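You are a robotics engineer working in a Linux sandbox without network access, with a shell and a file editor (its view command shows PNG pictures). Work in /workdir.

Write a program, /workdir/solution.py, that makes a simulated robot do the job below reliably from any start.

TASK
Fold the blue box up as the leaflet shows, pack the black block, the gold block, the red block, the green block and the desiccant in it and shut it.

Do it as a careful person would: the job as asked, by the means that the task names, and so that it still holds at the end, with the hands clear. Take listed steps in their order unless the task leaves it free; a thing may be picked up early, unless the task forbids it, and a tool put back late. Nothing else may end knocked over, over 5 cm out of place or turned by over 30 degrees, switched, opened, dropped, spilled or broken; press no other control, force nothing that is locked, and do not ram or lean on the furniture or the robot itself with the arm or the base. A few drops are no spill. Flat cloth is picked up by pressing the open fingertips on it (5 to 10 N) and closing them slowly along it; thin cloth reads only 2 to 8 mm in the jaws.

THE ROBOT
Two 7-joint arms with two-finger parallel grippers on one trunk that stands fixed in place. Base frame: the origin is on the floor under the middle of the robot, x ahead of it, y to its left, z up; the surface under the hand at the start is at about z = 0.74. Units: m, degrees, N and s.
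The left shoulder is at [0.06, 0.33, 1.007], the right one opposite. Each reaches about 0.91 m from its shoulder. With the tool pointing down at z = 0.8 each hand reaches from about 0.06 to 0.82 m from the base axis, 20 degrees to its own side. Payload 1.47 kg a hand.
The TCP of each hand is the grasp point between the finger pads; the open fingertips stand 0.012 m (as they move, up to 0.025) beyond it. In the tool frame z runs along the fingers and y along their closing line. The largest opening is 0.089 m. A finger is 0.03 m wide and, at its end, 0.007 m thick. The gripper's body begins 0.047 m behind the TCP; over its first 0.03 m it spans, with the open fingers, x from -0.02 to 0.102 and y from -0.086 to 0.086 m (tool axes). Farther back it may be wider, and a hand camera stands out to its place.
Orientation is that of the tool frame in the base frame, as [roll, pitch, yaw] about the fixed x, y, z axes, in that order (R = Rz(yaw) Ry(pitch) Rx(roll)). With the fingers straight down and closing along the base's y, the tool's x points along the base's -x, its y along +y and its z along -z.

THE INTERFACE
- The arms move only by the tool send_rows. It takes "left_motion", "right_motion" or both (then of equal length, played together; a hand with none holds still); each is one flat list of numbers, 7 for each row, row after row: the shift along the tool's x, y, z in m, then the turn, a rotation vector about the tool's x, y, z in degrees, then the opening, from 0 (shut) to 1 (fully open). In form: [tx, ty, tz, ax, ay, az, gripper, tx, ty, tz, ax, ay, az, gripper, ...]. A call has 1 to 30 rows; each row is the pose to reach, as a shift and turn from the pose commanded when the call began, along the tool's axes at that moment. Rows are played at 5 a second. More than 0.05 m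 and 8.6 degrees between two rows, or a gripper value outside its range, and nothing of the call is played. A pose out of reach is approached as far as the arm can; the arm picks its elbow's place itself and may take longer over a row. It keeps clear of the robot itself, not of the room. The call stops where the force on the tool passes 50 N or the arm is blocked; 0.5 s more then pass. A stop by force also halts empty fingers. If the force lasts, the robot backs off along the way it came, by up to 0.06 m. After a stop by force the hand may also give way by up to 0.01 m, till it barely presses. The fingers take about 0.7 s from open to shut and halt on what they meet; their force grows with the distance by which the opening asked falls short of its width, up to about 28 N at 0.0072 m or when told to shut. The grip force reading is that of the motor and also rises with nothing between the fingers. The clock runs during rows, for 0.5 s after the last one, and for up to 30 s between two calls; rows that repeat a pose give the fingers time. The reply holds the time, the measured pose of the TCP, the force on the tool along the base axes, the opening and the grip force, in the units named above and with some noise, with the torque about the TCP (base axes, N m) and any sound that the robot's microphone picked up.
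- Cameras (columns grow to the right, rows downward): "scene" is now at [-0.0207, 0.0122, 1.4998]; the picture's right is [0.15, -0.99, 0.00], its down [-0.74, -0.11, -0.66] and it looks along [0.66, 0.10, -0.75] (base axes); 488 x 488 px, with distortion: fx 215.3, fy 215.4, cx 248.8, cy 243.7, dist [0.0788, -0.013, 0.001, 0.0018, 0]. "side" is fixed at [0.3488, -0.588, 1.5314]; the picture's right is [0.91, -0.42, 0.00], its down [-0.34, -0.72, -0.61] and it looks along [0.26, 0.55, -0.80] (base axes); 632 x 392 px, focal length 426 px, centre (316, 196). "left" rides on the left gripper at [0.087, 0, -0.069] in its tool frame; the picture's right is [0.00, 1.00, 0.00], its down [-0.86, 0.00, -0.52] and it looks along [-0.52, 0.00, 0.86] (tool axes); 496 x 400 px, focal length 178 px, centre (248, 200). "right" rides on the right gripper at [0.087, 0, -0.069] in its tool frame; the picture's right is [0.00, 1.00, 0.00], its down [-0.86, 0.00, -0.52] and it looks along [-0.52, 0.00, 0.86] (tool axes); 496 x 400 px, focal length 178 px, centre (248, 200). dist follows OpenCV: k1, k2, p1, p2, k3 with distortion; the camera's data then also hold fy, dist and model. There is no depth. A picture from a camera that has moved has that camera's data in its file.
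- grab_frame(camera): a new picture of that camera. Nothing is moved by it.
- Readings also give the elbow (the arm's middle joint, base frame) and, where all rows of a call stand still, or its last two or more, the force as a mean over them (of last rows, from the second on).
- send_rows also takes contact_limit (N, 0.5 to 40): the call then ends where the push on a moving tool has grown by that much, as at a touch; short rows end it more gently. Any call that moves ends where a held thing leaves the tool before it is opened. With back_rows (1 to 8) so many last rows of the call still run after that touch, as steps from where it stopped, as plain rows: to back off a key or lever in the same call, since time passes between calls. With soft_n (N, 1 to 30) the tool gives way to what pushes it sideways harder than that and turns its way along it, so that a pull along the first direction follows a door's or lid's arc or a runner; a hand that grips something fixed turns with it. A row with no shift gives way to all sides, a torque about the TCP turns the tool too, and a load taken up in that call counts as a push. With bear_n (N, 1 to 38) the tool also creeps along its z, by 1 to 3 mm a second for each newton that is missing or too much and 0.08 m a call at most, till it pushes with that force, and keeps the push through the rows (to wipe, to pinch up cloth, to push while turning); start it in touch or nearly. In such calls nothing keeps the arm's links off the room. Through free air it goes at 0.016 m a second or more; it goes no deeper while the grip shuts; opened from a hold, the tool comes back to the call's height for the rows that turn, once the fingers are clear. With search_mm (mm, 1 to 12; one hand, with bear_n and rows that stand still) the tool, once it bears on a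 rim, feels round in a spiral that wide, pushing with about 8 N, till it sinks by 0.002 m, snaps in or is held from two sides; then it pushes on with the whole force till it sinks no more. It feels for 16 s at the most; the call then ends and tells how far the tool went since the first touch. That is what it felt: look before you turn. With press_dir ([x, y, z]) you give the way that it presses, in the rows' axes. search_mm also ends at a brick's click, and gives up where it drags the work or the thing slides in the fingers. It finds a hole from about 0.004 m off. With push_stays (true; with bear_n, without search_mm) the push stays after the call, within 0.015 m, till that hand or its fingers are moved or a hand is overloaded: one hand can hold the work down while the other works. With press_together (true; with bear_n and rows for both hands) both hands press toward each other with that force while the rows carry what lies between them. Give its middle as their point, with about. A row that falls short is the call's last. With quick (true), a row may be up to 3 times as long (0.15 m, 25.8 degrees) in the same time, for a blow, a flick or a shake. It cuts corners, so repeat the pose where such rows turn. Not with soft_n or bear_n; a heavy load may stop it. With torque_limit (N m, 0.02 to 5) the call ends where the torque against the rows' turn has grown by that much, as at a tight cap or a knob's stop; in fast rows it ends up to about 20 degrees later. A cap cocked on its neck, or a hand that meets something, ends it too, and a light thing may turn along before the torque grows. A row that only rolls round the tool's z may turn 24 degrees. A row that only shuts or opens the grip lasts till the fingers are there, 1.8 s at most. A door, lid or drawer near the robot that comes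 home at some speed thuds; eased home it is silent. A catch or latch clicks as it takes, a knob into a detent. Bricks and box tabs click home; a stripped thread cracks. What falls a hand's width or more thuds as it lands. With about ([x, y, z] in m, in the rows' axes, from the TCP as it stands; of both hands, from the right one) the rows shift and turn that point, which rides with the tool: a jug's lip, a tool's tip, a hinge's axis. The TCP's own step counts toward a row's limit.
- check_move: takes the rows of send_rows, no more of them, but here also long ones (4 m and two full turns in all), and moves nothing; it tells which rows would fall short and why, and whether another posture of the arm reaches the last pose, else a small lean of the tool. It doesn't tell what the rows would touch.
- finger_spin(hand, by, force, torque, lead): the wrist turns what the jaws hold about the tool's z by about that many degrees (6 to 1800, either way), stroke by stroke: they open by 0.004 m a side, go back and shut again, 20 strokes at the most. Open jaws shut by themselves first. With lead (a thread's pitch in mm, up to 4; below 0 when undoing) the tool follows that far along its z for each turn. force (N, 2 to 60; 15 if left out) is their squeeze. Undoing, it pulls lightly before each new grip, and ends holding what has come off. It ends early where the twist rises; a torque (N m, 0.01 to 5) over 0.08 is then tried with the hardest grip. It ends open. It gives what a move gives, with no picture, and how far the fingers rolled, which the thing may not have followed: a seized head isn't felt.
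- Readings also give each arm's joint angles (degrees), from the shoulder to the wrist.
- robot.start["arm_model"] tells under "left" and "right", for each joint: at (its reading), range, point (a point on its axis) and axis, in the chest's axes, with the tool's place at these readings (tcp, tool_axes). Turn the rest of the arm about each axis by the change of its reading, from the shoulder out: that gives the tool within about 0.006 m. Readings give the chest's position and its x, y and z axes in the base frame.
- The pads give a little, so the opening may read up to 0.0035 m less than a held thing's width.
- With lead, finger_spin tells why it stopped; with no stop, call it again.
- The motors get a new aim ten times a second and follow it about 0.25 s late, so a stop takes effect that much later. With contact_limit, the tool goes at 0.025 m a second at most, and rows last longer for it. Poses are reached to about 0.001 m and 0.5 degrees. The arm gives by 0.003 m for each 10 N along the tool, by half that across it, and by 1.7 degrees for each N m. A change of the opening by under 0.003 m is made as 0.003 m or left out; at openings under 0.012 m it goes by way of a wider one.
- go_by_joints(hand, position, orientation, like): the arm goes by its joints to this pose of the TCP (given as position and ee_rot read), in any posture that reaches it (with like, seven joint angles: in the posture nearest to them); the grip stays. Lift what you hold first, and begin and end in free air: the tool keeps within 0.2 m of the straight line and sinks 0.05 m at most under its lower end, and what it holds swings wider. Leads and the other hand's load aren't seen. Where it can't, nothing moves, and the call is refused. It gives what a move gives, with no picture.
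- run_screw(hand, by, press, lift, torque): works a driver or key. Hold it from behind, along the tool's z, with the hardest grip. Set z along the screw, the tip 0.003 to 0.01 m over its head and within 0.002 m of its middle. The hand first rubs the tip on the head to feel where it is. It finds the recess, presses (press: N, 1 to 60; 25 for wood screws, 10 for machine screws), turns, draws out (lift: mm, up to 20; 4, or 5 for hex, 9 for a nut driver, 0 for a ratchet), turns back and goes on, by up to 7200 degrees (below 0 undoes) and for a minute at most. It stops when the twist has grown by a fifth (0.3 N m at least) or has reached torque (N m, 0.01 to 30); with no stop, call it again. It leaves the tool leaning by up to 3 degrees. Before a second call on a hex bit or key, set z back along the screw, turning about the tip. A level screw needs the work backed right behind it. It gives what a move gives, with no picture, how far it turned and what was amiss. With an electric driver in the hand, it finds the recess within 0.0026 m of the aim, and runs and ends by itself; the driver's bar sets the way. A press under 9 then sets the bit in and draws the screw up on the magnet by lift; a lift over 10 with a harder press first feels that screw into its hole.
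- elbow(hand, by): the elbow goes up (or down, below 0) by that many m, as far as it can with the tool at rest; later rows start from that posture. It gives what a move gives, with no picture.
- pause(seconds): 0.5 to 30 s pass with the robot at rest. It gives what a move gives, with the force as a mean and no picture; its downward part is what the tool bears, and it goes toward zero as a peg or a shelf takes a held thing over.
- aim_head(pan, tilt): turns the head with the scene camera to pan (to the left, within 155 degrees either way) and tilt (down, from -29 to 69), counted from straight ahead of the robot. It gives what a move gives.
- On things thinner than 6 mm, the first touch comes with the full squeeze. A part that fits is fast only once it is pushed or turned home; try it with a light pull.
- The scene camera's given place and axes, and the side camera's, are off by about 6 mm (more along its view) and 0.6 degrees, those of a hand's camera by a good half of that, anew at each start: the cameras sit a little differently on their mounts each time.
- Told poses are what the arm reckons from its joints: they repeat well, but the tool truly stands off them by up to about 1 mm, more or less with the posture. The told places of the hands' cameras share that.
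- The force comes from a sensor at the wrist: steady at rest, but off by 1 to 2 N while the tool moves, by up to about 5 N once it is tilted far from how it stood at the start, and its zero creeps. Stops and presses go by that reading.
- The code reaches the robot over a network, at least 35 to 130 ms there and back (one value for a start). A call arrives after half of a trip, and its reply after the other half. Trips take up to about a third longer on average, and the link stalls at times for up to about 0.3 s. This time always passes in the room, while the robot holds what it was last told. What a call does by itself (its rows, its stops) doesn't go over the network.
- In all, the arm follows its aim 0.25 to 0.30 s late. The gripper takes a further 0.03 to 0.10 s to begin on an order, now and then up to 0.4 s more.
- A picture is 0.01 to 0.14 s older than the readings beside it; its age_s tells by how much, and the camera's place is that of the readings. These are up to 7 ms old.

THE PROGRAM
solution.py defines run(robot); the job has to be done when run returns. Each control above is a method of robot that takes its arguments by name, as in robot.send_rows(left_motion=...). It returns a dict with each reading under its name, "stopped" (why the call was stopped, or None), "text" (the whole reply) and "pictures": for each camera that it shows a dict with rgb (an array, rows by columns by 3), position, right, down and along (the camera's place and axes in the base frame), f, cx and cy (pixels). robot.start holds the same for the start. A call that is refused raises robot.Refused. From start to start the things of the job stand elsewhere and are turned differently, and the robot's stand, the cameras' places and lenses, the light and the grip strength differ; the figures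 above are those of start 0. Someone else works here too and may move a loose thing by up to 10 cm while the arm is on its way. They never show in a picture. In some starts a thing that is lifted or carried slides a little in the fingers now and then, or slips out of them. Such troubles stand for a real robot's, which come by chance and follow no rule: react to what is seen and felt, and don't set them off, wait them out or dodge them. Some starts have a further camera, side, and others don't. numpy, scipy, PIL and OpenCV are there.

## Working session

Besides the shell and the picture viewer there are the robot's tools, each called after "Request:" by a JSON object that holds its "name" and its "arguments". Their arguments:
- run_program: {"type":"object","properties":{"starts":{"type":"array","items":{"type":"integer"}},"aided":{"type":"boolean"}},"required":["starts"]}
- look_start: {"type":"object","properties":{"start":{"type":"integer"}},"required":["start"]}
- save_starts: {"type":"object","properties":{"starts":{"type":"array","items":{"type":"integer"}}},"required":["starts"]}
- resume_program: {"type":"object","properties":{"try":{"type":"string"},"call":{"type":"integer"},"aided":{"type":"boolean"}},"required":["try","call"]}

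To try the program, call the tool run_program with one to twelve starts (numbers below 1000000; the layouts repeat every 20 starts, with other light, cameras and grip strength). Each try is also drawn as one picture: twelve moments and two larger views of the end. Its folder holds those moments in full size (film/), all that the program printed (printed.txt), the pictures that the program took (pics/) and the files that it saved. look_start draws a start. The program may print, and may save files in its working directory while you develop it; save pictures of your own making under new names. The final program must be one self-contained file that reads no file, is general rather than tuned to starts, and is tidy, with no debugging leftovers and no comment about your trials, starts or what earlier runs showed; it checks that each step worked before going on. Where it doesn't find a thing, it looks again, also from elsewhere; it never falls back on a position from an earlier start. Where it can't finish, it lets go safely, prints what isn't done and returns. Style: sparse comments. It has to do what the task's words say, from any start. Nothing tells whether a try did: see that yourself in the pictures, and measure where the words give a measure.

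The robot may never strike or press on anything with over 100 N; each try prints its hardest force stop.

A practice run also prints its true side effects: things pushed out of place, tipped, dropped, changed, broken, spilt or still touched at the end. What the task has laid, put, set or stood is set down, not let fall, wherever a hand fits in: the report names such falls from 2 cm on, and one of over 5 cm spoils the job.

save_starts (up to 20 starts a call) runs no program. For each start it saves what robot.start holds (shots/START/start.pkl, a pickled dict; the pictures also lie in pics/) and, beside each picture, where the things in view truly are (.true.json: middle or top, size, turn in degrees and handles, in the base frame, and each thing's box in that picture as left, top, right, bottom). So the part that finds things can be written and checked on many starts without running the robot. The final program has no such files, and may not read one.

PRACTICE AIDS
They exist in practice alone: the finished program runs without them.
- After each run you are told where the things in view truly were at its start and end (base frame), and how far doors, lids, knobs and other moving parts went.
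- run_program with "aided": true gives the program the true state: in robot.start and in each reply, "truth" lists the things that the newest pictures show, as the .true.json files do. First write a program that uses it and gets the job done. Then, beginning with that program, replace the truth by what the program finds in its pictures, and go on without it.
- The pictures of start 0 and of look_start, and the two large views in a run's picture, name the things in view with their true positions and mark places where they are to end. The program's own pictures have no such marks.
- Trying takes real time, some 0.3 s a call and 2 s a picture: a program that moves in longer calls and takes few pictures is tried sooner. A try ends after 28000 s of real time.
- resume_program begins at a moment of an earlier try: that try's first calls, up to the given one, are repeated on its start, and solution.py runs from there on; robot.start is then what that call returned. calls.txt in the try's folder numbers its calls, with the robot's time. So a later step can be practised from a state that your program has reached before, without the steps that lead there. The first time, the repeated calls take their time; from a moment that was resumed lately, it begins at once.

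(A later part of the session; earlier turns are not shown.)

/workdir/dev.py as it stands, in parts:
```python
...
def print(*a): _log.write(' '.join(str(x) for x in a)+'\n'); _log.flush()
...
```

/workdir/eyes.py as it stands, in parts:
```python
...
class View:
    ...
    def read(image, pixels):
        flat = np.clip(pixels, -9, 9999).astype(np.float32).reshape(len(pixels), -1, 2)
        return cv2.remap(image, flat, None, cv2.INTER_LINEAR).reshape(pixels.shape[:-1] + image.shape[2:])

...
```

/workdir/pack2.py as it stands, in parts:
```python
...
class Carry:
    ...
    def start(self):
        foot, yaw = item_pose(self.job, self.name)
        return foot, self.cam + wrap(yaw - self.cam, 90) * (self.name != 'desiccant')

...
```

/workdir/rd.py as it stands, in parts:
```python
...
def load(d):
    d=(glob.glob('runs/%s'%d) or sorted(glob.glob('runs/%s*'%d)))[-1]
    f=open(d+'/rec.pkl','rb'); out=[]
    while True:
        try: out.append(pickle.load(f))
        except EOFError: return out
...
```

```bash
cd /workdir; for s in 1 16 17 36; do echo "=== $s"; grep -n -A40 "FAULT cut" runs/065_start$s/log.txt | cut -c1-170 | head -48; done
```

```text
=== 1
60:FAULT cut roll210
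61-rolling the front wall: cut
62-406.1  box [381 47 -0.1] 0.72 [-0.0 -0.1 -0.1] FW=52/50 WT=92/52 IW=87/3 FS=90/ FFE=86/85 NS=85/ NFE=88/83
63-406.1 STEP rolling the front wall call 251 real 759 cpu 14
64-406.1 room [381 47 -0.1] 2.2 [392 57 0.0] 0.6 edge 212.0
65-406.1  box [381 47 -0.1] 0.76 [-0.1 -0.2 -0.1] WT=108/52 IW=117/3
66-415.3 unwind left [24 -18.8 2.4] [-2.7 9.7 -0.7 111 0.2 59 -3.1]
67-418.0  box [381 46 -0.1] 0.58 [0.3 -0.7 -0.1] WT=108/52 IW=117/3 NFE=87/83 NBE=97/93
68-427.2  box [383 48 0.3] 0.45 [2.3 -0.2 0.3] WT=108/52 IW=117/3 NFE=91/83 NBE=97/93
69-438.1   roll165 l[0.4 74 55] F[0.6 1.3 3.2] w47 FW=65 WT=92 IW=7
70-   !! 441.7 ['stopped in row 3 (left hand): the held thing left the tool; the commanded pose is now the measured one']
71-443.2   roll195 l[0.9 67 38] F[0.8 1.6 4.2] w50 FW=69 WT=95 IW=8
72-446.3   roll225 l[1.4 69 29] F[-1.4 -0.2 9.2] w39 FW=65 WT=97 IW=12
73-   !! 448.2 ['stopped in row 5 (left hand): the held thing left the tool; the commanded pose is now the measured one']
74-451.6   pinch l[2.4 81 9.9] F[1.2 -1.4 8.6] w38 FW=49 WT=104 IW=10
75-   !! 453.1 ['stopped in row 4 (left hand): the held thing left the tool; the commanded pose is now the measured one']
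76-460.7   seat l[0.2 80 42] F[-1.6 0.6 9.5] w0 FW=23 WT=117 IW=9
77-467.2   seat l[-43 79 42] F[0.7 0.3 8.0] w0 FW=36 WT=66 IW=3
78-473.9   seat l[45 79 42] F[-4.7 1.6 9.4] w0 FW=37 WT=66 IW=3
79-481.5  box [382 49 -0.2] 0.80 [0.7 0.4 -0.2] FW=39/37 WT=53/66 IW=14/3 FFE=82/80 NFE=89/80
80-481.5 STEP rolling the front wall call 307 real 904 cpu 19
81-481.5 room [382 49 -0.2] 0.5 [382 49 0.0] 0.4 edge 212.0
82-481.5  box [382 49 -0.2] 0.80 [0.7 0.3 -0.2] WT=69/66 IW=1/3 NFE=88/80
83-491.2 unwind left [22 -18.6 4.6] [-2.6 9.7 -0.8 111 0.2 59 -3.4]
84-494.1  box [382 49 -0.2] 0.76 [1.1 0.3 -0.2] NFE=87/80 NBE=97/93
85-503.0  box [383 51 -0.3] 0.68 [1.1 0.4 -0.3] IW=-1/3 FS=89/85 NFE=88/80 NBE=97/93
86-513.4   roll165 l[-0.8 74 55] F[0.4 0.4 1.2] w46 FW=26 WT=66 IW=2
87-516.0   roll195 l[0.2 67 38] F[0.2 0.1 0.9] w46 FW=22 WT=67 IW=3
88-518.5   roll225 l[-1.0 71 26] F[0.0 -0.2 0.0] w36 FW=32 WT=63 IW=3
89-522.7   pinch l[-0.2 83 6.9] F[0.0 -0.4 0.0] w0 FW=28 WT=52 IW=1
90-531.0   seat l[-0.2 79 38] F[-0.1 0.1 -0.2] w0 FW=32 WT=52 IW=0
91-537.6   seat l[-43 80 42] F[2.1 1.7 7.8] w0 FW=26 WT=52 IW=0
92-544.4   seat l[45 80 43] F[-4.0 1.9 10.6] w0 FW=30 WT=52 IW=0
93-552.1  box [382 51 -0.2] 0.79 [0.1 -0.6 -0.2] FW=29/31 WT=49/52 IW=9/0 FFE=78/78 NFE=86/76
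94-552.1 STEP rolling the front wall call 360 real 1044 cpu 23
95-552.1 room [382 51 -0.2] 0.8 [382 51 0.0] 0.7 edge 212.0
96-552.1  box [382 51 -0.2] 0.76 [0.0 -0.7 -0.2] WT=49/52 IW=8/0 NFE=85/76
97-562.0 unwind left [21 -19.2 4.8] [-2.9 9.7 -0.3 111 -0.2 59 -3.3]
98-565.5  box [383 51 -0.2] 0.81 [0.6 -1.1 -0.2] WT=48/52 IW=7/0 NFE=82/76 NBE=97/93
99-575.8  box [384 54 -0.3] 0.78 [0.8 0.8 -0.3] WT=47/52 IW=6/0 NFE=77/76 NBE=97/93
100-585.5   roll165 l[0.5 73 56] F[0.1 -0.7 0.1] w46 FW=28 WT=61 IW=2
=== 16
58:FAULT cut roll165
59-rolling the front wall: cut
60-371.2  box [439 150 0.7] 0.82 [1.1 -1.1 -0.3] FW=53/45 WT=30/43
61-371.2 STEP rolling the front wall call 250 real 693 cpu 14
62-371.2  box [439 150 0.8] 0.76 [0.6 -1.0 -0.2] FW=51/45 WT=31/43
63-377.0 unwind left [3.6 -14.3 2.9] [-0.7 9.9 -2.9 111 0.8 59 -2.9]
64-379.0  box [439 150 0.9] 0.82 [1.4 -0.6 -0.1] FW=46/45 WT=34/43 IW=10/1
65-389.3  box [440 153 0.9] 0.78 [1.0 0.1 -0.1] WT=32/43 IW=13/1
66-399.1   roll165 l[1.5 75 57] F[0.0 1.5 3.6] w47 FW=65 WT=84 IW=5
67-402.5   roll195 l[2.1 68 41] F[-2.0 0.7 7.0] w49 FW=69 WT=92 IW=8
68-405.4   roll225 l[3.2 68 33] F[-1.8 -4.6 10.3] w40 FW=66 WT=95 IW=14
69-409.6   pinch l[4.2 83 11.5] F[1.0 -0.8 7.5] w36 FW=44 WT=104 IW=13
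70-421.8   seat l[-0.1 80 38] F[0.6 -0.3 0.4] w0 FW=41 WT=60 IW=4
71-427.7   seat l[-42 79 43] F[0.8 -0.8 7.0] w0 FW=31 WT=60 IW=4
72-433.7   seat l[45 79 43] F[-4.3 -1.1 10.1] w0 FW=34 WT=60 IW=4
73-441.0  box [439 152 0.7] 0.81 [0.4 -0.7 -0.3] FW=53/35 WT=45/60 IW=10/4 FS=88/ NS=85/
74-441.0 STEP rolling the front wall call 305 real 826 cpu 17
75-441.0 room [439 152 0.7] 9.9 [442 162 0.0] 0.7 edge 272.0
76-447.3 unwind left [11.9 -14.7 -3.2] [-3.1 9.9 -0.4 111 0.0 59 -2.8]
77-451.5  box [440 152 0.5] 0.84 [1.1 -0.7 -0.5] FW=53/35 IW=9/4 NFE=83/78
78-459.6   slid l[-81 -20.0 21] F[-0.0 -0.3 0.2] w3
79-461.4  box [442 162 -0.3] 0.86 [0.8 -1.2 -0.3] FW=3/35 IW=3/4
80-467.7 unwind left [18.3 -16.3 14.9] [-6.7 9.9 3.6 111 -0.9 59 -93]
81-471.4  box [442 163 0.1] 0.65 [0.7 -0.2 0.1] FW=2/35 WT=42/60
82-482.9  box [442 164 0.3] 0.45 [0.9 -0.1 0.3] WT=42/60
83-489.9   floor 1.2 [0.4 2.0]
84-493.0   rode over [34 2.6] [1.5 0.6]
85-499.1   rode over [34 1.8] [1.0 0.4]
86-505.6   rode over [34 1.0] [1.1 2.6]
87-512.2   rode over [35 1.1] [1.8 2.7]
88-518.7   rode over [34 0.8] [1.9 2.6]
89-rolling the front wall: a panel didn't come up
90-526.3  box [437 154 0.2] 0.79 [0.1 -1.1 0.2] FW=46/46 WT=52/61 IW=15/5 NS=81/
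91-526.3 STEP rolling the front wall call 364 real 989 cpu 21
92-526.3 room [437 154 0.2] 9.1 [402 3.9 0.0] 3.7 edge 272.0
93-533.0  box [438 153 -0.1] 0.81 [1.1 -1.7 -0.1] WT=53/61 IW=16/5
94-545.5   slid r[-119 -180 22] F[0.3 0.5 -0.1] w3
95-547.3  box [402 3.5 -0.2] 0.76 [1.8 -1.5 -0.2] WT=43/61 IW=16/5 NBE=97/93
96-552.0 unwind left [-11.2 -13.2 -2.7] [-6.5 9.7 3.2 111 -0.5 59 -2.7]
97-555.6  box [401 3.9 0.2] 0.73 [0.6 -1.1 0.2] WT=46/61 IW=21/5 NS=86/85
98-565.0  box [402 5.7 0.1] 0.61 [2.1 -0.3 0.1] WT=45/61 IW=24/5
=== 17
54:FAULT cut roll210
55-rolling the front wall: cut
56-374.1  box [540 -92 -0.8] 0.79 [1.1 -0.3 0.2] FW=50/49 WT=92/50 IW=87/5 FS=91/ FFE=86/86 NS=85/ NFE=88/83 NBE=93/93
57-374.1 STEP rolling the front wall call 246 real 749 cpu 14
58-374.1 room [540 -92 -0.8] 7.7 [540 -82 0.0] 3.5 edge 420.0
59-381.4  box [539 -92 -0.3] 0.73 [0.3 -0.3 0.7] WT=92/50 IW=87/5 FS=87/89 NFE=83/83
60-389.7   slid r[-82 -20 21] F[-0.2 0.3 0.3] w3
61-391.9  box [539 -83 0.2] 0.70 [0.9 -1.5 0.2] WT=114/50 IW=87/5
62-397.4  box [540 -82 0.1] 0.71 [1.8 -1.1 0.1] WT=114/50 IW=87/5 NBE=97/93
63-407.1  box [540 -81 0.3] 0.64 [2.4 -0.1 0.3] WT=115/50 IW=87/5 NFE=87/82 NBE=98/93
64-416.5   roll165 l[0.6 74 56] F[0.1 0.9 3.5] w47 FW=58 WT=94 IW=10
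65-419.6   roll195 l[0.6 66 41] F[-0.9 -0.4 6.7] w49 FW=71 WT=91 IW=10
66-422.0   roll225 l[0.8 65 35] F[-1.6 -4.9 11.1] w39 FW=70 WT=91 IW=18
67-426.5   pinch l[1.1 79 13.5] F[0.1 -4.5 10.0] w32 FW=46 WT=99 IW=18
68-434.9   seat l[-0.9 80 38] F[0.4 -0.5 -0.2] w0 FW=42 WT=54 IW=7
69-440.9   seat l[-43 79 42] F[0.6 0.2 7.0] w0 FW=37 WT=54 IW=7
70-447.4   seat l[45 79 42] F[-2.4 0.3 6.4] w0 FW=38 WT=54 IW=7
71-456.3  box [540 -80 0.2] 0.79 [1.6 -1.0 0.2] FW=39/38 WT=94/54 IW=89/6 FFE=83/82 NFE=88/80
72-456.3 STEP rolling the front wall call 307 real 908 cpu 18
73-456.3 room [540 -80 0.2] 3.5 [540 -80 0.0] 3.5 edge 420.0
74-456.3  box [539 -80 0.2] 0.81 [1.5 -1.2 0.2] WT=95/54 IW=89/6 NFE=86/80
75-463.4  box [540 -79 0.3] 0.74 [2.4 -0.4 0.3] WT=95/54 IW=89/6 NFE=84/80
76-475.0  box [541 -78 0.3] 0.72 [1.8 0.7 0.3] WT=95/54 IW=89/6 NBE=97/93
77-484.3   roll165 l[0.5 74 57] F[-0.5 1.7 3.8] w47 FW=50 WT=98 IW=12
78-486.7   roll195 l[0.5 67 41] F[-1.5 2.6 6.0] w49 FW=69 WT=93 IW=10
79-489.6   roll225 l[1.2 66 34] F[-2.0 -3.0 9.8] w39 FW=68 WT=92 IW=17
80-493.6   pinch l[1.6 79 13.1] F[0.6 -2.8 7.6] w31 FW=42 WT=101 IW=17
81-507.4   seat l[1.0 80 40] F[0.9 0.4 3.2] w0 FW=17 WT=116 IW=14
82-514.3   seat l[-43 79 42] F[0.8 0.7 5.9] w0 FW=34 WT=64 IW=7
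83-520.7   seat l[44 76 40] F[0.5 -4.2 1.2] w0 FW=34 WT=64 IW=7
84-528.4  box [540 -78 0.4] 0.85 [1.6 -0.3 0.4] FW=36/34 WT=54/64 IW=15/7 NFE=82/78
85-528.4 STEP rolling the front wall call 361 real 1065 cpu 22
86-528.4 room [540 -78 0.4] 3.8 [540 -78 0.0] 3.8 edge 420.0
87-528.4  box [539 -79 0.4] 0.85 [1.5 -0.7 0.4] WT=56/64 IW=15/7
88-535.5  box [540 -79 0.5] 0.74 [2.3 -0.8 0.5] WT=55/64 IW=18/7 NBE=97/93
89-545.3  box [541 -77 0.6] 0.67 [1.5 0.6 0.6] WT=52/64 IW=18/7 NBE=97/93
90-554.4   roll165 l[0.3 73 56] F[-0.2 -0.5 0.9] w46 FW=27 WT=60 IW=6
91-557.4   roll195 l[0.4 67 39] F[-0.2 -0.7 0.3] w46 FW=24 WT=60 IW=6
92-560.4   roll225 l[0.7 71 27] F[-0.3 -0.8 0.1] w35 FW=32 WT=59 IW=6
93-564.4   pinch l[0.8 83 7.3] F[-0.4 -0.7 0.2] w0 FW=27 WT=50 IW=5
94-572.3   seat l[0.4 80 39] F[0.0 0.1 0.0] w0 FW=32 WT=51 IW=4
=== 36
58:FAULT cut roll165
59-rolling the front wall: cut
60-398.6  box [441 151 -0.3] 0.78 [1.0 -0.3 -0.3] FW=51/47 WT=30/39
61-398.6 STEP rolling the front wall call 253 real 742 cpu 15
62-398.6 room [441 151 -0.3] 12.3 [442 161 0.0] 0.2 edge 272.0
63-405.9 unwind left [4.2 -13.5 2.4] [0.0 9.8 -3.5 111 0.6 59 -3.7]
64-410.9  box [442 150 -0.4] 0.85 [2.1 -0.8 -0.4] FW=53/47 WT=30/39 FS=82/ NFE=86/82
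65-419.4   slid l[-83 -19.8 20] F[-0.1 -0.2 -0.1] w3
66-421.2  box [442 160 -0.7] 0.83 [1.7 -0.3 -0.7] FW=3/46 WT=27/39 NS=89/88
67-427.1 unwind left [18.3 -16.1 14.9] [-6.8 9.9 3.8 111 -0.7 59 -93]
68-430.8  box [440 161 -0.5] 0.61 [0.4 0.5 -0.5] FW=3/46 WT=27/39
69-443.3  box [442 163 -0.3] 0.46 [-0.2 0.3 -0.3] WT=27/39
70-451.6   floor 0.3 [0.2 3.9]
71-457.1   lift [42 1.8] [4.3 2.8] 31:5 42:-1 52:6
72-461.2   grip l[-0.5 137 29] F[1.3 -0.8 -0.6] w0 FW=52 WT=64 IW=4
73-rolling the front wall: the front wall isn't in the fingers
74-466.4  box [438 154 -0.7] 0.84 [1.5 0.6 -0.7] FW=51/45 WT=28/39 NS=83/ NFE=87/82
75-466.4 STEP rolling the front wall call 299 real 858 cpu 19
76-466.4 room [438 154 -0.7] 8.0 [442 164 0.0] 3.5 edge 272.0
77-472.5 unwind left [3.7 -13.9 3.4] [-0.6 9.8 -3.0 111 0.7 59 -4.3]
78-476.8  box [439 153 -0.7] 0.87 [2.0 0.1 -0.7] FW=52/45 WT=30/39 FS=81/ NFE=87/82
79-485.3   slid l[-79 -21 21] F[-0.4 -0.2 0.6] w3
80-487.2  box [443 163 -0.5] 0.85 [1.4 -0.4 -0.5] FW=3/44 WT=24/39 NS=88/88
81-493.1 unwind left [18.0 -16.8 15.0] [-7.6 9.8 4.6 111 -1.1 59 -93]
82-496.8  box [442 163 -0.3] 0.60 [-0.1 0.3 -0.3] FW=3/44 WT=24/39 NBE=95/93
83-509.7  box [444 167 -0.3] 0.47 [0.1 0.3 -0.3] WT=24/39
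84-518.0   floor 0.2 [-0.0 3.7]
85-523.5   lift [41 3.0] [3.9 2.5] 34:5 44:2 54:8
86-527.6   grip l[0.0 137 30] F[1.3 -0.7 -1.0] w0 FW=51 WT=62 IW=4
87-rolling the front wall: the front wall isn't in the fingers
88-532.9  box [441 159 -0.7] 0.84 [1.3 0.1 -0.7] FW=49/43 WT=26/39 FS=84/ NS=84/ NFE=86/82
89-532.9 STEP rolling the front wall call 345 real 980 cpu 23
90-532.9 room [441 159 -0.7] 10.7 [442 159 0.0] 0.0 edge 272.0
91-539.0 unwind left [2.8 -13.9 3.5] [-1.2 10.0 -2.3 111 0.3 59 -3.8]
92-543.3  box [442 158 -0.7] 0.84 [1.7 -0.6 -0.7] FW=50/43 WT=28/39 IW=7/2 FS=81/ NFE=87/82
93-551.7   slid l[-81 -30 21] F[-0.2 0.1 0.0] w3
94-553.7  box [443 158 -0.7] 0.85 [1.8 -0.6 -0.7] FW=3/41 WT=24/39 IW=6/2 NS=88/88
95-559.7 unwind left [20 -15.9 13.0] [-7.2 9.9 4.2 111 -0.9 59 -93]
96-563.4  box [441 159 -0.4] 0.58 [0.3 0.4 -0.4] FW=3/41 WT=24/39 IW=6/2
97-574.0  box [443 162 -0.4] 0.43 [-0.4 -0.2 -0.4] WT=24/39 IW=6/1
98-582.3   floor 0.5 [1.1 4.6]
```

```bash
cd /workdir && for s in 3 5 8 12861; do echo "=== $s"; grep -n -A9 "FAULT cut" runs/065_start$s/log.txt | cut -c1-170; tail -3 runs/065_start$s/log.txt | cut -c1-170; done
```

```text
=== 3
63:FAULT cut pinch
64-rolling the front wall: cut
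65-392.6  box [396 52 -0.0] 0.84 [0.1 -0.5 -0.0] FW=93/90 WT=92/78 IW=87/101 FS=91/ FFE=90/90 NS=88/ NFE=90/90
66-392.6 STEP raising the back wall call 260 real 784 cpu 14
67-398.2 unwind right [1.7 -11.6 29] [-3.8 10.1 0.3 111 0.0 60 -3.1]
68-400.8  box [396 51 0.1] 0.78 [-0.1 -0.7 0.1] FW=90/90 WT=92/78 IW=87/101
69-410.6  box [397 51 0.0] 0.82 [1.0 -0.8 0.0] WT=92/79 IW=87/100
70-417.6   floor -0.4 [-0.5 1.8]
71-430.8   lift [251 0.2] [7.4 5.2] 0:7 6:6 12:4 17:6 23:5 29:4 35:2
72-434.9  box [397 52 -0.1] 0.79 [0.9 -0.1 -0.1] WT=92/80 IW=87/99 lid=7/
turning the lid over: a hand fell short of its aim
914.1  box [396 47 -0.3] 0.81 [0.1 -2.5 -0.3] WT=92/80 IW=87/99 lid=30/28 flap=94/87 NW=59/58
Gave up: turning the lid over didn't work. Not done: shutting the box
=== 5
58:FAULT cut roll165
59-rolling the front wall: cut
60-397.2  box [435 74 -0.6] 0.87 [0.3 -0.6 -0.6] FW=52/47 WT=30/39
61-397.2 STEP rolling the front wall call 250 real 792 cpu 14
62-397.2 room [435 74 -0.6] 0.1 [438 74 0.0] 0.1 edge 268.0
63-397.2  box [435 74 -0.5] 0.79 [-0.1 -0.5 -0.5] FW=50/47 WT=31/39
64-406.2 unwind left [11.2 -11.1 5.9] [-3.0 9.8 -0.5 111 0.1 59 -3.6]
65-408.0  box [435 74 -0.5] 0.84 [0.0 -0.9 -0.5] FW=47/47 WT=32/39 IW=8/1
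66-418.2  box [436 76 -0.5] 0.79 [0.3 0.5 0.5] WT=29/39 IW=10/1
67-427.7   roll165 l[0.5 73 57] F[-0.3 0.9 3.0] w47 FW=81 WT=72 IW=8
--
173:FAULT cut lid70
174-turning the lid over: cut
175-895.0  box [437 72 -0.5] 0.81 [-0.4 -3.3 -0.5] FBE=95/ FW=53/54 NW=43/52
176-895.0 STEP turning the lid over call 565 real 1761 cpu 40
177-895.0 room [437 72 -0.5] 0.1 [438 72 0.0] 0.0 edge 268.0
178-905.6 unwind left [17.7 -11.3 2.1] [-6.8 9.7 3.7 111 -0.8 59 -93]
179-910.7  box [437 72 -0.1] 0.74 [-0.2 -2.6 -0.1] FBE=91/91 NW=43/52
180-916.4   squeeze l[-92 -230 37] F[-4.8 0.7 0.9] w0 r[91 -229 38] F[5.0 0.0 0.2] w0 BW=2 lid=4 flap=86 FW=95 NW=94
181-920.2   a70 l[-91 -119 144] F[-4.0 -0.6 -0.3] w0 r[90 -119 146] F[4.9 -0.3 -0.4] w0 BW=55 lid=16 flap=86 FW=97 NW=94
182-923.7   a110 l[-91 -25 135] F[-4.2 -0.5 0.0] w0 r[91 -26 136] F[3.9 -0.5 0.7] w0 BW=83 lid=27 flap=86 FW=97 NW=93
967.0   a182 r[0.5 32 52] F[-0.6 0.1 3.3] w0 lid=90 flap=90 FW=88 NW=88
977.4  box [438 75 -0.5] 0.74 [0.6 0.1 -0.5] BW=92/91 lid=89/91
The box is folded, packed and shut.
=== 8
56:FAULT cut roll165
57-rolling the front wall: cut
58-355.0  box [418 69 -5.5] 0.81 [-0.1 -0.7 -0.5] FW=50/46 WT=30/39 FS=86/ NFE=84/81
59-355.0 STEP rolling the front wall call 238 real 707 cpu 14
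60-355.0 room [418 69 -5.5] 3.3 [408 49 0.0] 0.4 edge 268.0
61-355.0  box [418 69 -5.5] 0.75 [-0.0 -0.8 -0.5] WT=31/39 NFE=85/81
62-363.0 unwind left [11.8 -11.9 6.5] [-3.6 9.7 0.4 111 -0.3 59 -8.2]
63-365.0  box [417 70 -5.3] 0.77 [-0.5 -0.1 -0.3] FW=47/46 WT=33/39 IW=8/1
64-374.4  box [419 74 -5.4] 0.76 [0.6 0.9 -0.4] WT=31/39 IW=10/1
65-384.0   roll165 l[1.0 73 57] F[-1.0 1.3 3.0] w47 FW=80 WT=72 IW=8
--
176:FAULT cut lid156
177-turning the lid over: cut
178-839.6  box [422 73 -5.3] 0.63 [0.9 0.6 -0.3] BW=85/ lid=56/49 FW=88/87 NW=88/87
179-839.6 STEP shutting the lid call 558 real 1688 cpu 46
180-852.8 unwind left [28 -13.2 -7.4] [-7.7 9.9 4.6 111 -0.8 59 -93]
181-856.4 unwind right [13.2 -10.9 18.7] [-1.1 9.9 -2.5 111 0.7 59 -1.8]
182-860.2  box [421 71 -5.4] 0.92 [-0.1 -1.0 -0.4] BW=91/90 lid=49/49
183-868.5   a158 l[1.0 84 81] F[0.1 0.8 0.3] w0 r[0.6 22 99] F[-0.5 -0.1 1.1] w0 lid=66 flap=88 FW=88 NW=88
184-869.9   a160 l[0.9 77 72] F[0.1 0.4 0.2] w0 r[0.9 24 95] F[-0.0 0.4 2.1] w0 lid=68 flap=103 FW=88 NW=88
185-871.3   a164 l[0.8 78 61] F[0.1 1.0 0.1] w0 r[0.6 26 88] F[0.5 0.5 2.4] w0 lid=72 flap=104 FW=88 NW=88
879.0   a182 r[0.7 32 51] F[-0.1 0.4 2.9] w0 lid=90 flap=90 FW=88 NW=88
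889.2  box [422 72 -5.3] 0.72 [0.6 0.3 -0.3] lid=89/90
The box is folded, packed and shut.
=== 12861
62:FAULT cut pinch
63-rolling the front wall: cut
64-402.0  box [384 46 0.7] 0.80 [0.8 0.4 -0.3] FW=93/90 WT=92/77 IW=87/102 FS=90/ FFE=90/90 NS=88/ NFE=90/90
65-402.0 STEP raising the back wall call 254 real 758 cpu 14
66-408.2 unwind right [2.7 -14.2 28] [-2.9 9.8 -0.5 111 0.2 59 -4.3]
67-410.9  box [383 47 0.9] 0.76 [-0.2 0.7 -0.1] FW=90/90 WT=92/77 IW=87/102
68-423.3  box [383 47 0.9] 0.86 [-0.9 1.1 -0.1] WT=92/78 IW=87/101
69-430.9   floor 0.5 [1.0 5.6]
70-444.6   lift [252 0.7] [9.6 2.8] 0:10 6:5 11:5 17:6 23:4 29:3 35:2
71-449.1  box [383 47 0.9] 0.85 [-0.7 0.6 -0.1] WT=92/79 IW=87/100 lid=7/ flap=4/1
--
166:FAULT cut lid110
167-turning the lid over: cut
168-856.9  box [385 43 0.8] 0.68 [-0.4 -0.7 -0.2] WT=92/80 IW=87/99 BW=23/ FW=53/53 NW=41/54
169-856.9 STEP turning the lid over call 538 real 1605 cpu 38
170-856.9 room [385 43 0.8] 12.2 [396 53 0.0] 0.3 edge 216.0
171-867.6 unwind right [10.1 -15.8 19.6] [-2.9 9.7 -0.5 111 0.0 59 -7.0]
172-874.9  box [386 44 1.1] 0.78 [1.3 -0.2 0.1] WT=92/80 IW=87/99 NBE=96/92 NW=51/54
173-883.8   slid r[-77 -22 21] F[-6.1 -6.6 5.6] w3
174-892.5 unwind left [-16.7 -29 18.1] [-3.8 9.6 0.5 112 -0.1 59 -2.3]
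175-902.0  box [393 51 -0.3] 0.71 [0.9 -0.2 -0.3] NW=50/54
962.7   a182 r[0.4 32 51] F[-0.0 0.3 4.2] w0 lid=90 flap=90 FW=88 NW=88
973.1  box [393 52 -0.3] 0.73 [1.0 1.5 -0.3] WT=92/80 IW=87/99 lid=89/91
The box is folded, packed and shut.
```

```bash
cd /workdir && grep -n -A100 "STEP turning the lid over" runs/065_start3/log.txt | cut -c1-230 | head -70; sed -n 40,60p runs/065_start1/log.txt | cut -c1-170;  sed -n 40,60p runs/065_start16/log.txt | cut -c1-170
```

```text
158:780.2 STEP turning the lid over call 514 real 1549 cpu 34
159-785.0 unwind right [25 -12.0 5.2] [-2.6 9.9 -0.7 111 0.0 59 -3.2]
160-792.0  box [397 48 0.2] 0.69 [-0.1 -2.5 0.2] FBE=91/92
161-797.5   squeeze l[-92 -232 38] F[-4.7 0.1 0.2] w0 r[92 -229 37] F[4.7 -0.4 0.3] w0 BW=1 lid=4 flap=87 FW=92 NW=93
162-801.3   a70 l[-90 -119 146] F[-3.9 -0.1 0.3] w0 r[90 -118 146] F[3.8 -0.5 0.1] w0 BW=54 lid=16 flap=87 FW=95 NW=96
163-804.6   a110 l[-90 -25 135] F[-3.2 -0.3 0.3] w0 r[89 -25 136] F[3.1 -0.3 0.9] w0 BW=81 lid=28 flap=87 FW=96 NW=96
164-806.9   a135 l[-89 9.1 104] F[-3.0 0.7 0.9] w0 r[90 9.2 105] F[3.1 -0.5 1.1] w0 lid=42 flap=87 FW=95 NW=96
165-   !! 808.8 ['left hand out of reach, approached as far as the arm can: row 7 (row 7: joint 1, 7 at its end (1 is at the shoulder); short by 0.006 m and 1.0 degrees)']
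166-turning the lid over: a hand fell short of its aim
167-   !! 813.0 ['left hand out of reach, approached as far as the arm can: row 2 (row 2: joint 1, 7 at its end (1 is at the shoulder); short by 0.02 m and 1.0 degrees)']
168-813.0  box [396 48 -0.0] 0.63 [-1.2 -2.5 -0.0] WT=92/80 IW=87/99 BW=46/ lid=10/22 flap=93/87 FBE=95/92 FW=41/55
169:813.0 STEP turning the lid over call 532 real 1630 cpu 41
170-813.0 room [396 48 -0.0] 0.0 [392 48 0.0] 0.1 edge 212.0
171-826.6  box [397 46 -0.4] 0.55 [-0.3 -3.8 -0.4] BW=43/38 lid=16/22 flap=93/87 FW=45/55 NW=42/56
172-832.3   squeeze l[-90 -151 133] F[-4.0 0.8 0.5] w0 r[92 -149 132] F[5.5 0.0 0.3] w0 BW=38 lid=22 flap=87 FW=96 NW=93
173-834.5   a70 l[-90 -124 143] F[-3.2 -0.4 -0.3] w0 r[91 -122 143] F[5.1 -0.1 0.0] w0 BW=48 lid=23 flap=87 FW=96 NW=95
174-838.0   a110 l[-90 -26 135] F[-3.7 -0.1 -0.1] w0 r[91 -24 135] F[3.7 -0.8 0.3] w0 BW=79 lid=33 flap=87 FW=93 NW=97
175-840.1   a135 l[-89 7.8 103] F[-4.4 0.9 0.9] w0 r[92 9.5 104] F[3.1 -1.0 0.4] w0 lid=51 flap=87 FW=92 NW=98
176-   !! 841.9 ['left hand out of reach, approached as far as the arm can: row 6 (row 6: joint 1, 7 at its end (1 is at the shoulder); short by 0.007 m and 1.0 degrees)']
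177-turning the lid over: a hand fell short of its aim
178-847.3  box [396 48 -0.7] 0.68 [-0.5 -1.9 -0.7] WT=92/80 IW=87/99 BW=40/ lid=23/25 flap=93/87 FW=54/55 NW=46/57
179:847.3 STEP turning the lid over call 547 real 1713 cpu 46
180-847.3 room [396 48 -0.7] 0.2 [392 48 0.0] 0.1 edge 212.0
181-856.9 unwind right [10.4 -17.1 18.2] [-2.0 8.1 -1.4 108 0.0 64 -5.5]
182-860.1  box [397 47 -0.5] 0.57 [0.0 -3.4 -0.5] flap=93/87 NW=51/57
183-866.0   squeeze l[-90 -145 133] F[-3.8 0.9 0.8] w0 r[91 -144 132] F[5.6 -0.1 -1.2] w0 BW=38 lid=24 flap=87 FW=96 NW=93
184-868.1   a70 l[-90 -128 140] F[-4.1 0.8 -0.6] w0 r[91 -127 140] F[4.8 -0.5 0.1] w0 BW=46 lid=24 flap=87 FW=96 NW=95
185-871.6   a110 l[-90 -25 135] F[-3.6 -0.2 -0.3] w0 r[91 -25 135] F[4.1 -0.8 0.3] w0 BW=79 lid=32 flap=87 FW=94 NW=97
186-873.8   a135 l[-90 8.9 103] F[-4.0 0.2 0.1] w0 r[90 9.2 104] F[3.8 -0.4 0.4] w0 lid=50 flap=87 FW=94 NW=98
187-   !! 875.6 ['left hand out of reach, approached as far as the arm can: row 6 (row 6: joint 1, 7 at its end (1 is at the shoulder); short by 0.006 m and 1.0 degrees)']
188-turning the lid over: a hand fell short of its aim
189-880.9  box [396 48 -0.2] 0.79 [0.1 -2.4 -0.2] WT=92/80 IW=87/99 lid=27/26 flap=93/87 FW=57/56 NW=57/58
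190:880.9 STEP turning the lid over call 564 real 1799 cpu 52
191-880.9 room [396 48 -0.2] 0.0 [392 48 0.0] 0.1 edge 212.0
192-890.0 unwind right [7.5 -17.8 21] [-4.5 8.3 1.2 107 -0.2 65 -5.5]
193-893.3  box [397 47 -0.2] 0.62 [0.8 -2.9 -0.2] lid=24/26 flap=94/87 FBE=96/92 NW=54/58
194-899.0   squeeze l[-90 -142 134] F[-4.0 0.5 0.0] w0 r[91 -141 134] F[5.1 -0.6 0.0] w0 BW=39 lid=26 flap=87 FW=94 NW=95
195-901.2   a70 l[-90 -129 139] F[-3.8 0.7 0.0] w0 r[91 -128 139] F[4.5 -1.0 -0.7] w0 BW=45 lid=25 flap=87 FW=94 NW=95
196-904.6   a110 l[-90 -26 135] F[-3.8 -0.6 -0.6] w0 r[91 -25 136] F[3.4 -1.2 -0.4] w0 BW=80 lid=32 flap=87 FW=93 NW=97
197-906.8   a135 l[-89 8.5 103] F[-4.1 -0.2 0.3] w0 r[91 9.9 105] F[3.7 -0.9 0.4] w0 lid=49 flap=87 FW=93 NW=98
198-   !! 908.6 ['left hand out of reach, approached as far as the arm can: row 6 (row 6: joint 1, 7 at its end (1 is at the shoulder); short by 0.007 m and 1.0 degrees)']
199-turning the lid over: a hand fell short of its aim
200-914.1  box [396 47 -0.3] 0.81 [0.1 -2.5 -0.3] WT=92/80 IW=87/99 lid=30/28 flap=94/87 NW=59/58
201-Gave up: turning the lid over didn't work. Not done: shutting the box
266.2  box [381 50 0.1] 0.88 [-0.3 -0.6 0.1] FFE=79/79 NS=81/ NFE=85/82
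266.2 STEP folding the back ears call 163 real 487 cpu 11
272.3 unwind right [42 -15.0 -9.8] [-3.3 9.8 0.0 111 -0.1 59 -4.1]
276.0  box [381 51 -0.1] 0.84 [0.4 -0.2 -0.1]
283.8  box [382 51 0.0] 0.79 [0.6 0.2 0.0] FFE=83/79
297.2   over r[-56 -52 12.1] F[0.5 -0.1 0.2] w0 NBE=163
313.2   over r[56 -52 11.6] F[-0.6 -0.2 0.2] w0 FBE=164
322.0  box [381 51 0.0] 0.80 [-0.4 -0.5 0.0] FFE=80/79 FBE=95/94 NFE=86/82 NBE=93/93
322.0 STEP rolling the front wall call 196 real 594 cpu 13
328.3 unwind left [-15.0 -24 38] [-3.5 9.8 0.0 111 0.2 59 -3.5]
331.0  box [381 51 0.2] 0.81 [0.2 -0.5 0.2] NFE=83/82 NBE=97/93
341.2  box [382 53 0.2] 0.79 [0.3 0.3 0.2] NBE=97/93
349.0   floor 0.1 [0.0 3.4]
358.2   lift [52 0.3] [11.6 2.3] 0:12 8:8 17:10 27:10 37:10 45:7
369.7   lift [51 1.7] [16.8 1.8] 18:17 28:14 38:12 48:9 53:6
373.7   grip l[0.8 135 31] F[-0.7 2.7 1.1] w3 FW=1 WT=84 IW=5
380.4   up l[0.8 85 79] F[-3.1 3.7 10.9] w3 FW=88 WT=12 IW=-9
CUTS {'roll210', 'lid135'}
394.5   roll165 l[0.9 73 56] F[0.6 0.7 2.6] w47 FW=81 WT=72 IW=8
397.1   roll195 l[1.1 66 39] F[-0.4 0.8 3.9] w46 FW=88 WT=89 IW=12
FAULT cut roll210
250.2  box [442 163 0.8] 0.85 [0.6 -1.1 -0.2] FS=85/ FFE=81/80 NS=81/ NFE=84/81
250.2 STEP folding the back ears call 167 real 456 cpu 11
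253.8  box [442 163 0.8] 0.84 [0.7 -0.9 -0.2]
261.0  box [441 163 1.2] 0.90 [-0.0 -0.7 0.2] FFE=85/80
273.6   over r[-56 -52 11.9] F[0.8 -0.0 0.3] w0 NBE=164
288.8   over r[56 -51 11.3] F[-0.3 -0.2 -0.3] w0 FBE=163
297.2  box [442 163 0.9] 0.83 [0.6 -0.6 -0.1] FBE=95/93 NFE=85/81 NBE=94/93
297.2 STEP rolling the front wall call 198 real 546 cpu 12
302.4 unwind left [-15.5 -16.0 22] [-4.7 10.1 1.4 111 -0.3 60 -2.5]
304.7  box [442 163 1.0] 0.85 [0.6 -1.1 0.0] NFE=82/81
315.9  box [443 167 1.0] 0.72 [0.8 0.2 0.0]
322.7   floor 1.0 [-0.3 1.6]
331.1   lift [51 1.1] [8.3 2.6] 0:8 8:9 18:10 27:10 37:10 45:8
341.4   lift [52 3.5] [13.6 2.1] 18:14 28:12 38:9 48:10 54:7
345.1   grip l[0.3 134 33] F[-1.8 1.2 4.8] w3 FW=-0 WT=85 IW=5
351.7   up l[0.4 86 81] F[-5.5 4.0 16.0] w3 FW=86 WT=16 IW=-10
CUTS {'lid135', 'roll165'}
365.3   roll165 l[1.0 73 58] F[-1.1 2.0 6.6] w47 FW=79 WT=75 IW=5
FAULT cut roll165
rolling the front wall: cut
371.2  box [439 150 0.7] 0.82 [1.1 -1.1 -0.3] FW=53/45 WT=30/43
```

```bash
cd /workdir && cat rd.py t18.py; python3 - <<'P'
import pickle
def recs(d):
    f=open('runs/%s/rec.pkl'%d,'rb')
    while True:
        try: yield pickle.load(f)
        except EOFError: return
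import numpy as np
for r in recs('065_start3'):
    if 745<r['time']<830 and r['call']!='grab_frame':
        print('%.1f'%r['time'],r['call'][:5],np.round(r['left_joint angles']).astype(int),np.round(1000*np.array(r['left_position'])).astype(int),np.round(r['left_ee_rot']).astype(int),np.round(r['right_joint angles']).astype(int))
s=pickle.load(open('shots/3/start.pkl','rb'))
print(s['arm_model']['left']['range'],s['arm_model']['right']['range'])
P
```

```text
import pickle,sys,glob,numpy as np
def load(d):
    d=(glob.glob('runs/%s'%d) or sorted(glob.glob('runs/%s*'%d)))[-1]
    f=open(d+'/rec.pkl','rb'); out=[]
    while True:
        try: out.append(pickle.load(f))
        except EOFError: return out
if __name__=='__main__':
    R=load(sys.argv[1]); a,b=float(sys.argv[2]),float(sys.argv[3]); hs=sys.argv[4:] or ['left','right']
    for i,r in enumerate(R):
        if a<=r['time']<=b:
            if r['call']=='grab_frame': print(i+1,'grab',list(r['pictures'])); continue
            print(i+1,r['time'],r['call'],*['%s p%s r%s F%s M%s w%.1f'%(h[0],np.round(1000*np.array(r[h+'_position'])),np.round(r[h+'_ee_rot']),r[h+'_ft_force'],r[h+'_moment'],1000*r[h+'_width']) for h in hs], r['stopped'] or '')
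from t_common import *
import re
s=pickle.load(open('shots/1/start.pkl','rb')); print(s['arm_model']['left']['range'])
sh={'left':vec(60,330,1007),'right':vec(60,-330,1007)}
def dist(h,p,rot):
    z=Rot.from_euler('xyz',rot,degrees=True).as_matrix()[:,2]; w=1000*np.array(p)-247*z-sh[h]
    return 640-np.hypot(np.linalg.norm(np.cross(w,z))-76,w@z)
print(dist('left',[0.2846, 0.1943, 0.8287],[-164.4, 12.5, -179.7]))
for d in sorted(glob.glob('runs/06[02]_*')+glob.glob('runs/059_*')+['runs/061_start1']):
    S=[(m.group(1),int(m.group(2))) for m in re.finditer(r'STEP (.*) call (\d+)',open(d+'/log.txt').read())]
    R=[r for r in load(d[5:])]
    best=sorted(((r[h+'_joint angles'][3],h,i) for i,r in enumerate(R) if 'left_joint angles' in r for h in HANDS),reverse=True)
    q,h,i=best[0]; step=[n for n,c in S if c<=i] or ['']
    q2,h2,i2=next(b for b in best if ([n for n,c in S if c<=b[2]] or [''])[-1]!=step[-1])
    if q>150: print(d[5:],fm([R[i]['box'][k] for k in ('x','y')]),'%.0f'%q,h,step[-1],'%.0f'%dist(h,R[i][h+'_position'],R[i][h+'_ee_rot']),'| %.0f'%q2,h2,([n for n,c in S if c<=i2] or [''])[-1])
746.1 send_ [ 140   31 -138  146   23   60  -14] [396 299 922] [-180    0    0] [ 36  21   9 123   1  39  43]
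747.1 send_ [ 140   31 -138  146   23   60  -14] [396 299 922] [-180    0    0] [ 35  14   9 122   2  49  43]
748.3 send_ [ 140   31 -138  146   23   60  -14] [396 299 922] [-180    0    0] [ 35   9  10 118   2  57  43]
750.6 send_ [ 146   29 -124  140   27   60    4] [396 168 923] [180   0   0] [ 27 -13   4 136   1  57  30]
752.9 send_ [ 146   29 -124  140   27   60    4] [396 168 923] [180   0   0] [ 27 -13   4 136   1  57  30]
756.3 send_ [ 81  37 -55 102  30  46  16] [580   3 889] [180 -15   0] [ 15 -24 -11 147  -5  56   8]
757.5 send_ [ 79  40 -52 103  32  41  15] [580   3 849] [-180  -15    0] [ 15 -24 -11 147  -5  56   8]
758.9 send_ [ 75  44 -47 104  36  36  13] [581   2 804] [-180  -15    0] [ 15 -24 -11 147  -5  56   8]
760.0 send_ [ 75  44 -46 103  36  36  13] [582   2 802] [-180  -15    0] [ 15 -24 -11 147  -5  56   8]
761.8 send_ [ 74  47 -44 104  40  33  10] [582   4 774] [180 -15   0] [ 15 -24 -11 147  -5  56   8]
763.5 send_ [ 74  46 -44 104  39  33  10] [582   3 778] [180 -15   0] [ 15 -24 -11 147  -5  56   8]
767.7 send_ [ 155   25 -102  150   26   28   32] [341  46 842] [180 -15   0] [ 15 -24 -11 147  -5  56   8]
770.8 send_ [131  21 -75 151  27  17  34] [341  45 787] [180 -15   0] [ 15 -24 -11 147  -5  56   8]
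771.8 send_ [128  21 -72 151  27  16  33] [343  45 784] [180 -15   0] [ 15 -24 -11 147  -5  56   8]
772.8 send_ [126  21 -70 151  28  15  32] [344  46 780] [180 -15   0] [ 15 -24 -11 147  -5  56   8]
773.8 send_ [125  21 -69 150  28  15  32] [344  45 779] [180 -15   0] [ 15 -24 -11 147  -5  56   8]
775.8 send_ [124  22 -68 150  28  15  32] [344  45 777] [-180  -15    0] [ 15 -24 -11 147  -5  56   8]
776.8 send_ [ 154   23 -101  149   24   28   34] [344  45 842] [-180  -15    0] [ 15 -24 -11 147  -5  56   8]
777.8 send_ [ 164   30 -114  146   26   39   30] [344  45 892] [-180  -15    0] [ 15 -24 -11 147  -5  56   8]
780.2 send_ [ 143   31 -123  138   29   64    2] [395 169 933] [180   0   0] [ 25 -12   5 138   1  54  30]
781.4 send_ [ 143   31 -123  138   29   64    2] [395 169 933] [180   0   0] [ 25 -12   5 138   1  54  30]
784.0 send_ [ 143   31 -123  138   29   64    2] [396 169 933] [180   0   0] [ 11  -6 -14 122  -2  63  -2]
785.0 go_by [ 143   31 -123  138   29   64    2] [396 169 933] [180   0   0] [ -3  10  -1 111   0  59  -3]
790.4 send_ [ 174   40 -108  148   56   39 -154] [256 -38 893] [-165   13 -176] [-10  18   1 106  20  74 -20]
792.0 send_ [ 145   42  -80  122   53   42 -142] [ 257 -179  892] [-165   13 -176] [  0  17   7 108  23  67  -7]
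794.3 send_ [ 130   45  -58  122   66   27 -150] [ 258 -180  781] [-164   13 -176] [  1  29   8 112  25  53 -13]
797.5 send_ [ 125   44  -60  119   63   30 -154] [ 300 -179  801] [-164   12 -177] [  0  20   8 122  26  51 -13]
801.3 send_ [ 162   32 -103  139   48   37 -153] [302 -65 908] [-164   12 -176] [  8  13  13 113  25  62   5]
804.6 send_ [ 176   38 -121  154   54   39 -165] [302  28 898] [-164   12 -176] [ 15  21  16 105  23  57  14]
806.9 send_ [ 176   38 -121  160   60   34 -173] [302  62 867] [-164   12 -176] [ 18  27  17 103  22  53  17]
808.8 send_ [ 175   31 -118  162   63   27 -176] [303  74 840] [-165   12 -176] [ 20  31  17 102  22  49  17]
810.4 send_ [ 176   55 -126  162   61   51 -174] [289  88 897] [-165   13 -176] [18 26 16 99 22 57 17]
811.2 send_ [ 176   55 -126  162   61   51 -174] [289  87 897] [-165   13 -176] [18 26 16 99 22 57 17]
813.0 send_ [ 176   56 -128  164   59   53 -175] [290 105 898] [-166   12 -176] [ 10  19  15 108  24  59   8]
822.2 send_ [ 173   62 -141  154   46   69 -171] [289 105 991] [-166   12 -176] [ 10  13  14 100  23  72  13]
826.6 send_ [ 159   53 -108  125   56   63 -149] [ 256 -118  990] [-165   13 -176] [ 4 14  9 98 22 78  4]
829.1 send_ [ 156   52  -94  133   68   49 -156] [ 256 -114  885] [-165   13 -177] [  5  20  10 107  24  63  -1]
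[[-175.0, 175.0], [-116.0, 118.0], [-175.0, 175.0], [-3.0, 181.0], [-175.0, 175.0], [-95.0, 178.0], [-175.0, 175.0]] [[-175.0, 175.0], [-116.0, 118.0], [-175.0, 175.0], [-3.0, 181.0], [-175.0, 175.0], [-95.0, 178.0], [-175.0, 175.0]]
```

```bash
cd /workdir && cat > t19.py <<'P'
from rd import *
import re
for d in sorted(glob.glob('runs/06[0125]_*')+glob.glob('runs/059_*')):
    try: S=[(m.group(1),int(m.group(2))) for m in re.finditer(r'STEP (.*) call (\d+)',open(d+'/log.txt').read())]
    except FileNotFoundError: continue
    if not S: continue
    R=load(d[5:]); out=[]
    bounds=[c for _,c in S]+[len(R)]
    for (n,c),e in zip(S,bounds[1:]):
        for h in ('left','right'):
            Q=np.array([r[h+'_joint angles'] for r in R[c:e] if h+'_joint angles' in r])
            if not len(Q): continue
            m=abs(Q).max(0)
            if m[0]>110 or m[2]>110 or m[4]>140 or m[6]>168 or m[3]>168:
                out.append('%s:%s(%s)'%(h[0],''.join(w[:2] for w in n.split() if w!='the'),' '.join('%d=%.0f'%(i+1,m[i]) for i,l in ((0,110),(2,110),(3,168),(4,140),(6,168)) if m[i]>l)))
    print(d[5:],*out)
P
python3 t19.py 2>&1 | cut -c1-330
```

```text
059_start20 l:fofrea(1=131 3=148) l:fobaea(1=123 3=152) l:rofrwa(1=120 3=132)
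059_start23 r:fofasi(1=172 3=126 7=168) r:benewi(4=171) r:parebl(1=112) l:tuliov(4=171)
059_start24 l:fofasi(7=174)
059_start26 l:fofrea(1=125 3=145) l:fobaea(1=115 3=150) l:rofrwa(1=113 3=131)
059_start27 r:fofasi(1=153 3=121) l:parebl(1=141 3=117) l:pagrbl(1=142 3=134) l:pade(1=142 3=134) l:tuliov(1=176 3=125) l:shli(1=145 3=136)
059_start28 r:fofasi(7=175) r:benewi(4=171) l:tuliov(4=173 7=168)
059_start30 r:fofasi(1=158 3=128)
059_start32 r:fobaea(1=123 3=137) r:rofrwa(3=137) l:parebl(1=119) l:tuliov(1=120)
059_start34 r:fofasi(1=165 3=134) r:fofrea(1=170 3=136) r:rabawa(1=130 3=126)
059_start35 l:fofrea(1=131 3=144) l:fobaea(1=123 3=149) l:rofrwa(1=116 3=130)
059_start36 r:fofasi(7=176) l:fofrea(4=174) l:tuliov(4=181)
059_start37 r:pade(1=113) r:tuliov(1=113)
060_start1004 l:fofasi(7=173) r:pagrbl(1=116) r:pade(1=116)
060_start2017 r:pade(1=128 3=118) r:tuliov(1=128 3=127)
060_start3010 r:fofasi(1=160 3=128) l:pagobl(1=130) l:parebl(1=131 3=124) l:pagrbl(1=130 3=123) l:pade(1=141 3=116) l:tuliov(1=162 3=116) l:shli(1=114)
060_start38 l:fofasi(1=161 3=132 7=174) l:fofrea(1=144 3=118)
060_start39 r:fobaea(1=123 3=136) r:rofrwa(3=136) l:parebl(1=130) l:pagrbl(1=130) l:pade(1=130) l:tuliov(1=130)
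060_start4016 r:fofasi(7=176) l:fofrea(4=172) r:fofrea(3=121) r:fofrea(3=145) r:fobaea(1=117 3=152) r:rofrwa(3=149) r:rabawa(3=134) r:befawi(3=124) r:benewi(1=115 3=124) r:befl(3=111) l:pablbl(1=132 5=151) l:pagobl(1=173 3=138 5=151) l:parebl(1=170 3=113) l:pagrbl(1=131) r:pagrbl(3=114) l:tuliov(4=180)
060_start41 l:fonesi(4=176) r:fofasi(7=176) l:fofrea(4=180) l:fofrea(4=169) r:benewi(1=130 4=178) r:befl(1=130) l:parebl(1=152 3=133) l:pagrbl(1=175 3=133) l:pade(4=170) l:tuliov(4=181)
060_start42 l:fofasi(7=173) r:pade(1=165 3=138) r:tuliov(1=158 3=148) r:shli(1=148 3=133)
060_start45 r:fofasi(7=176) l:fofrea(4=172) r:rabawa(3=116) l:tuliov(4=179)
060_start49 r:fobaea(1=122 3=136) r:rofrwa(3=136) l:pagrbl(1=123) l:pade(1=124) l:tuliov(1=124)
060_start51 l:fofasi(1=148 3=117 7=171) l:fofrea(1=130)
060_start53 l:fofasi(1=171 3=132 7=175) l:tuliov(1=142) l:shli(1=142 3=117)
061_start0 l:fofrea(1=130 3=147) l:fobaea(1=121 3=150) l:rofrwa(1=118 3=131)
061_start1 l:fonesi(4=177) r:fofasi(7=176) l:fofrea(4=180) r:benewi(4=175) l:pablbl(1=153 3=142) l:pagobl(1=169 3=142) l:pagobl(1=162 3=124) l:tuliov(4=178)
061_start12 r:fobaea(1=122 3=135) r:rofrwa(3=135) l:parebl(1=131 3=146)
061_start14 r:fofasi(1=166 3=134) r:fofrea(1=171 3=137) r:fobaea(1=145 3=111) r:rabawa(1=124 3=121) l:pablbl(1=125) l:pagobl(1=164 3=132) l:pagobl(1=164 3=130) l:parebl(1=116)
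061_start15 l:fofrea(1=122 3=126) l:fobaea(3=130)
061_start16 r:fofasi(7=176) l:fofrea(4=172) r:fofrea(3=131) l:pablbl(3=125) l:pagobl(1=151 3=141) l:parebl(1=168 3=141)
061_start18 r:fofasi(1=154 3=128) l:pagobl(1=139 3=111) l:pagobl(1=149 3=121)
061_start19 r:fobaea(1=123 3=136) r:rofrwa(3=136)
061_start3 r:fofasi(1=172 3=126) r:benewi(4=172) l:tuliov(4=171)
061_start6 l:fofrea(1=124 3=147) l:fobaea(1=114 3=151) l:rofrwa(1=114 3=130)
061_start7 r:fofasi(1=153 3=121) l:parebl(1=150 3=123) l:pagrbl(1=150 3=136) l:pade(1=148 3=137) l:tuliov(1=176 3=124) l:shli(1=139 3=127) l:shli(1=130 3=118)
061_start8 r:fofasi(1=168 3=126 7=170) l:tuliov(4=169)
062_start0 l:fofrea(1=132 3=150) l:fobaea(1=124 3=152) l:rofrwa(1=120 3=133)
062_start12 r:fobaea(1=120 3=135) r:rofrwa(3=137) l:parebl(1=148 3=128) l:pagrbl(1=148 3=133) l:pade(1=137 3=131) l:tuliov(1=136 3=135)
062_start13 l:fofasi(1=172 3=132 7=175)
062_start15 l:parebl(1=117)
062_start17 l:fofrea(1=117 3=122) l:fobaea(3=125)
062_start2 l:fofasi(7=174) r:parebl(1=142 3=136) r:pagrbl(1=163 3=136) r:pade(1=165 3=138) r:tuliov(1=158 3=149) r:shli(1=145 3=134)
062_start4 l:fofrea(1=130 3=148) l:fobaea(1=121 3=152) l:rofrwa(1=118 3=132) r:pagrbl(1=118) r:pade(1=118)
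062_start5 r:fofasi(7=176) l:fofrea(4=174)
062_start6 l:fofasi(1=168 3=134 7=174) l:fofrea(1=149 3=125)
062_start9 r:fobaea(1=122 3=135) r:rofrwa(3=136) l:pagrbl(1=134) l:pade(1=135) l:tuliov(1=135 3=122)
065_start1 l:fonesi(4=177) r:fofasi(1=168 3=120 7=176)
065_start12861 l:fonesi(4=177) r:fofasi(1=169 3=121 7=175) r:benewi(4=173) l:pablbl(1=153 3=130) l:pagobl(1=153 3=130) l:parebl(1=162 3=150) l:tuliov(4=173)
065_start16 l:fofrea(4=170) r:rofrwa(3=112) r:rofrwa(3=127)
065_start17
065_start3 r:fofasi(1=172 3=125 7=170) r:benewi(4=172) l:pagobl(1=145 3=125) l:parebl(1=146 3=138) r:parebl(1=116) l:pagrbl(1=146 3=138) l:pade(1=164 3=124) l:tuliov(1=176 3=128 7=176) l:tuliov(1=176 3=141 7=175) l:tuliov(1=176 3=140 7=175) l:tuliov(1=175 3=142 7=175)
065_start36 l:fofrea(4=169)
065_start5 r:fofasi(1=175 3=139 7=175) r:fofrea(1=176 3=136) l:tuliov(7=168)
065_start8 r:fofasi(7=176) r:benewi(4=173) l:pablbl(1=145 3=128) l:pagobl(1=160 3=142) l:tuliov(4=168 7=169)
```

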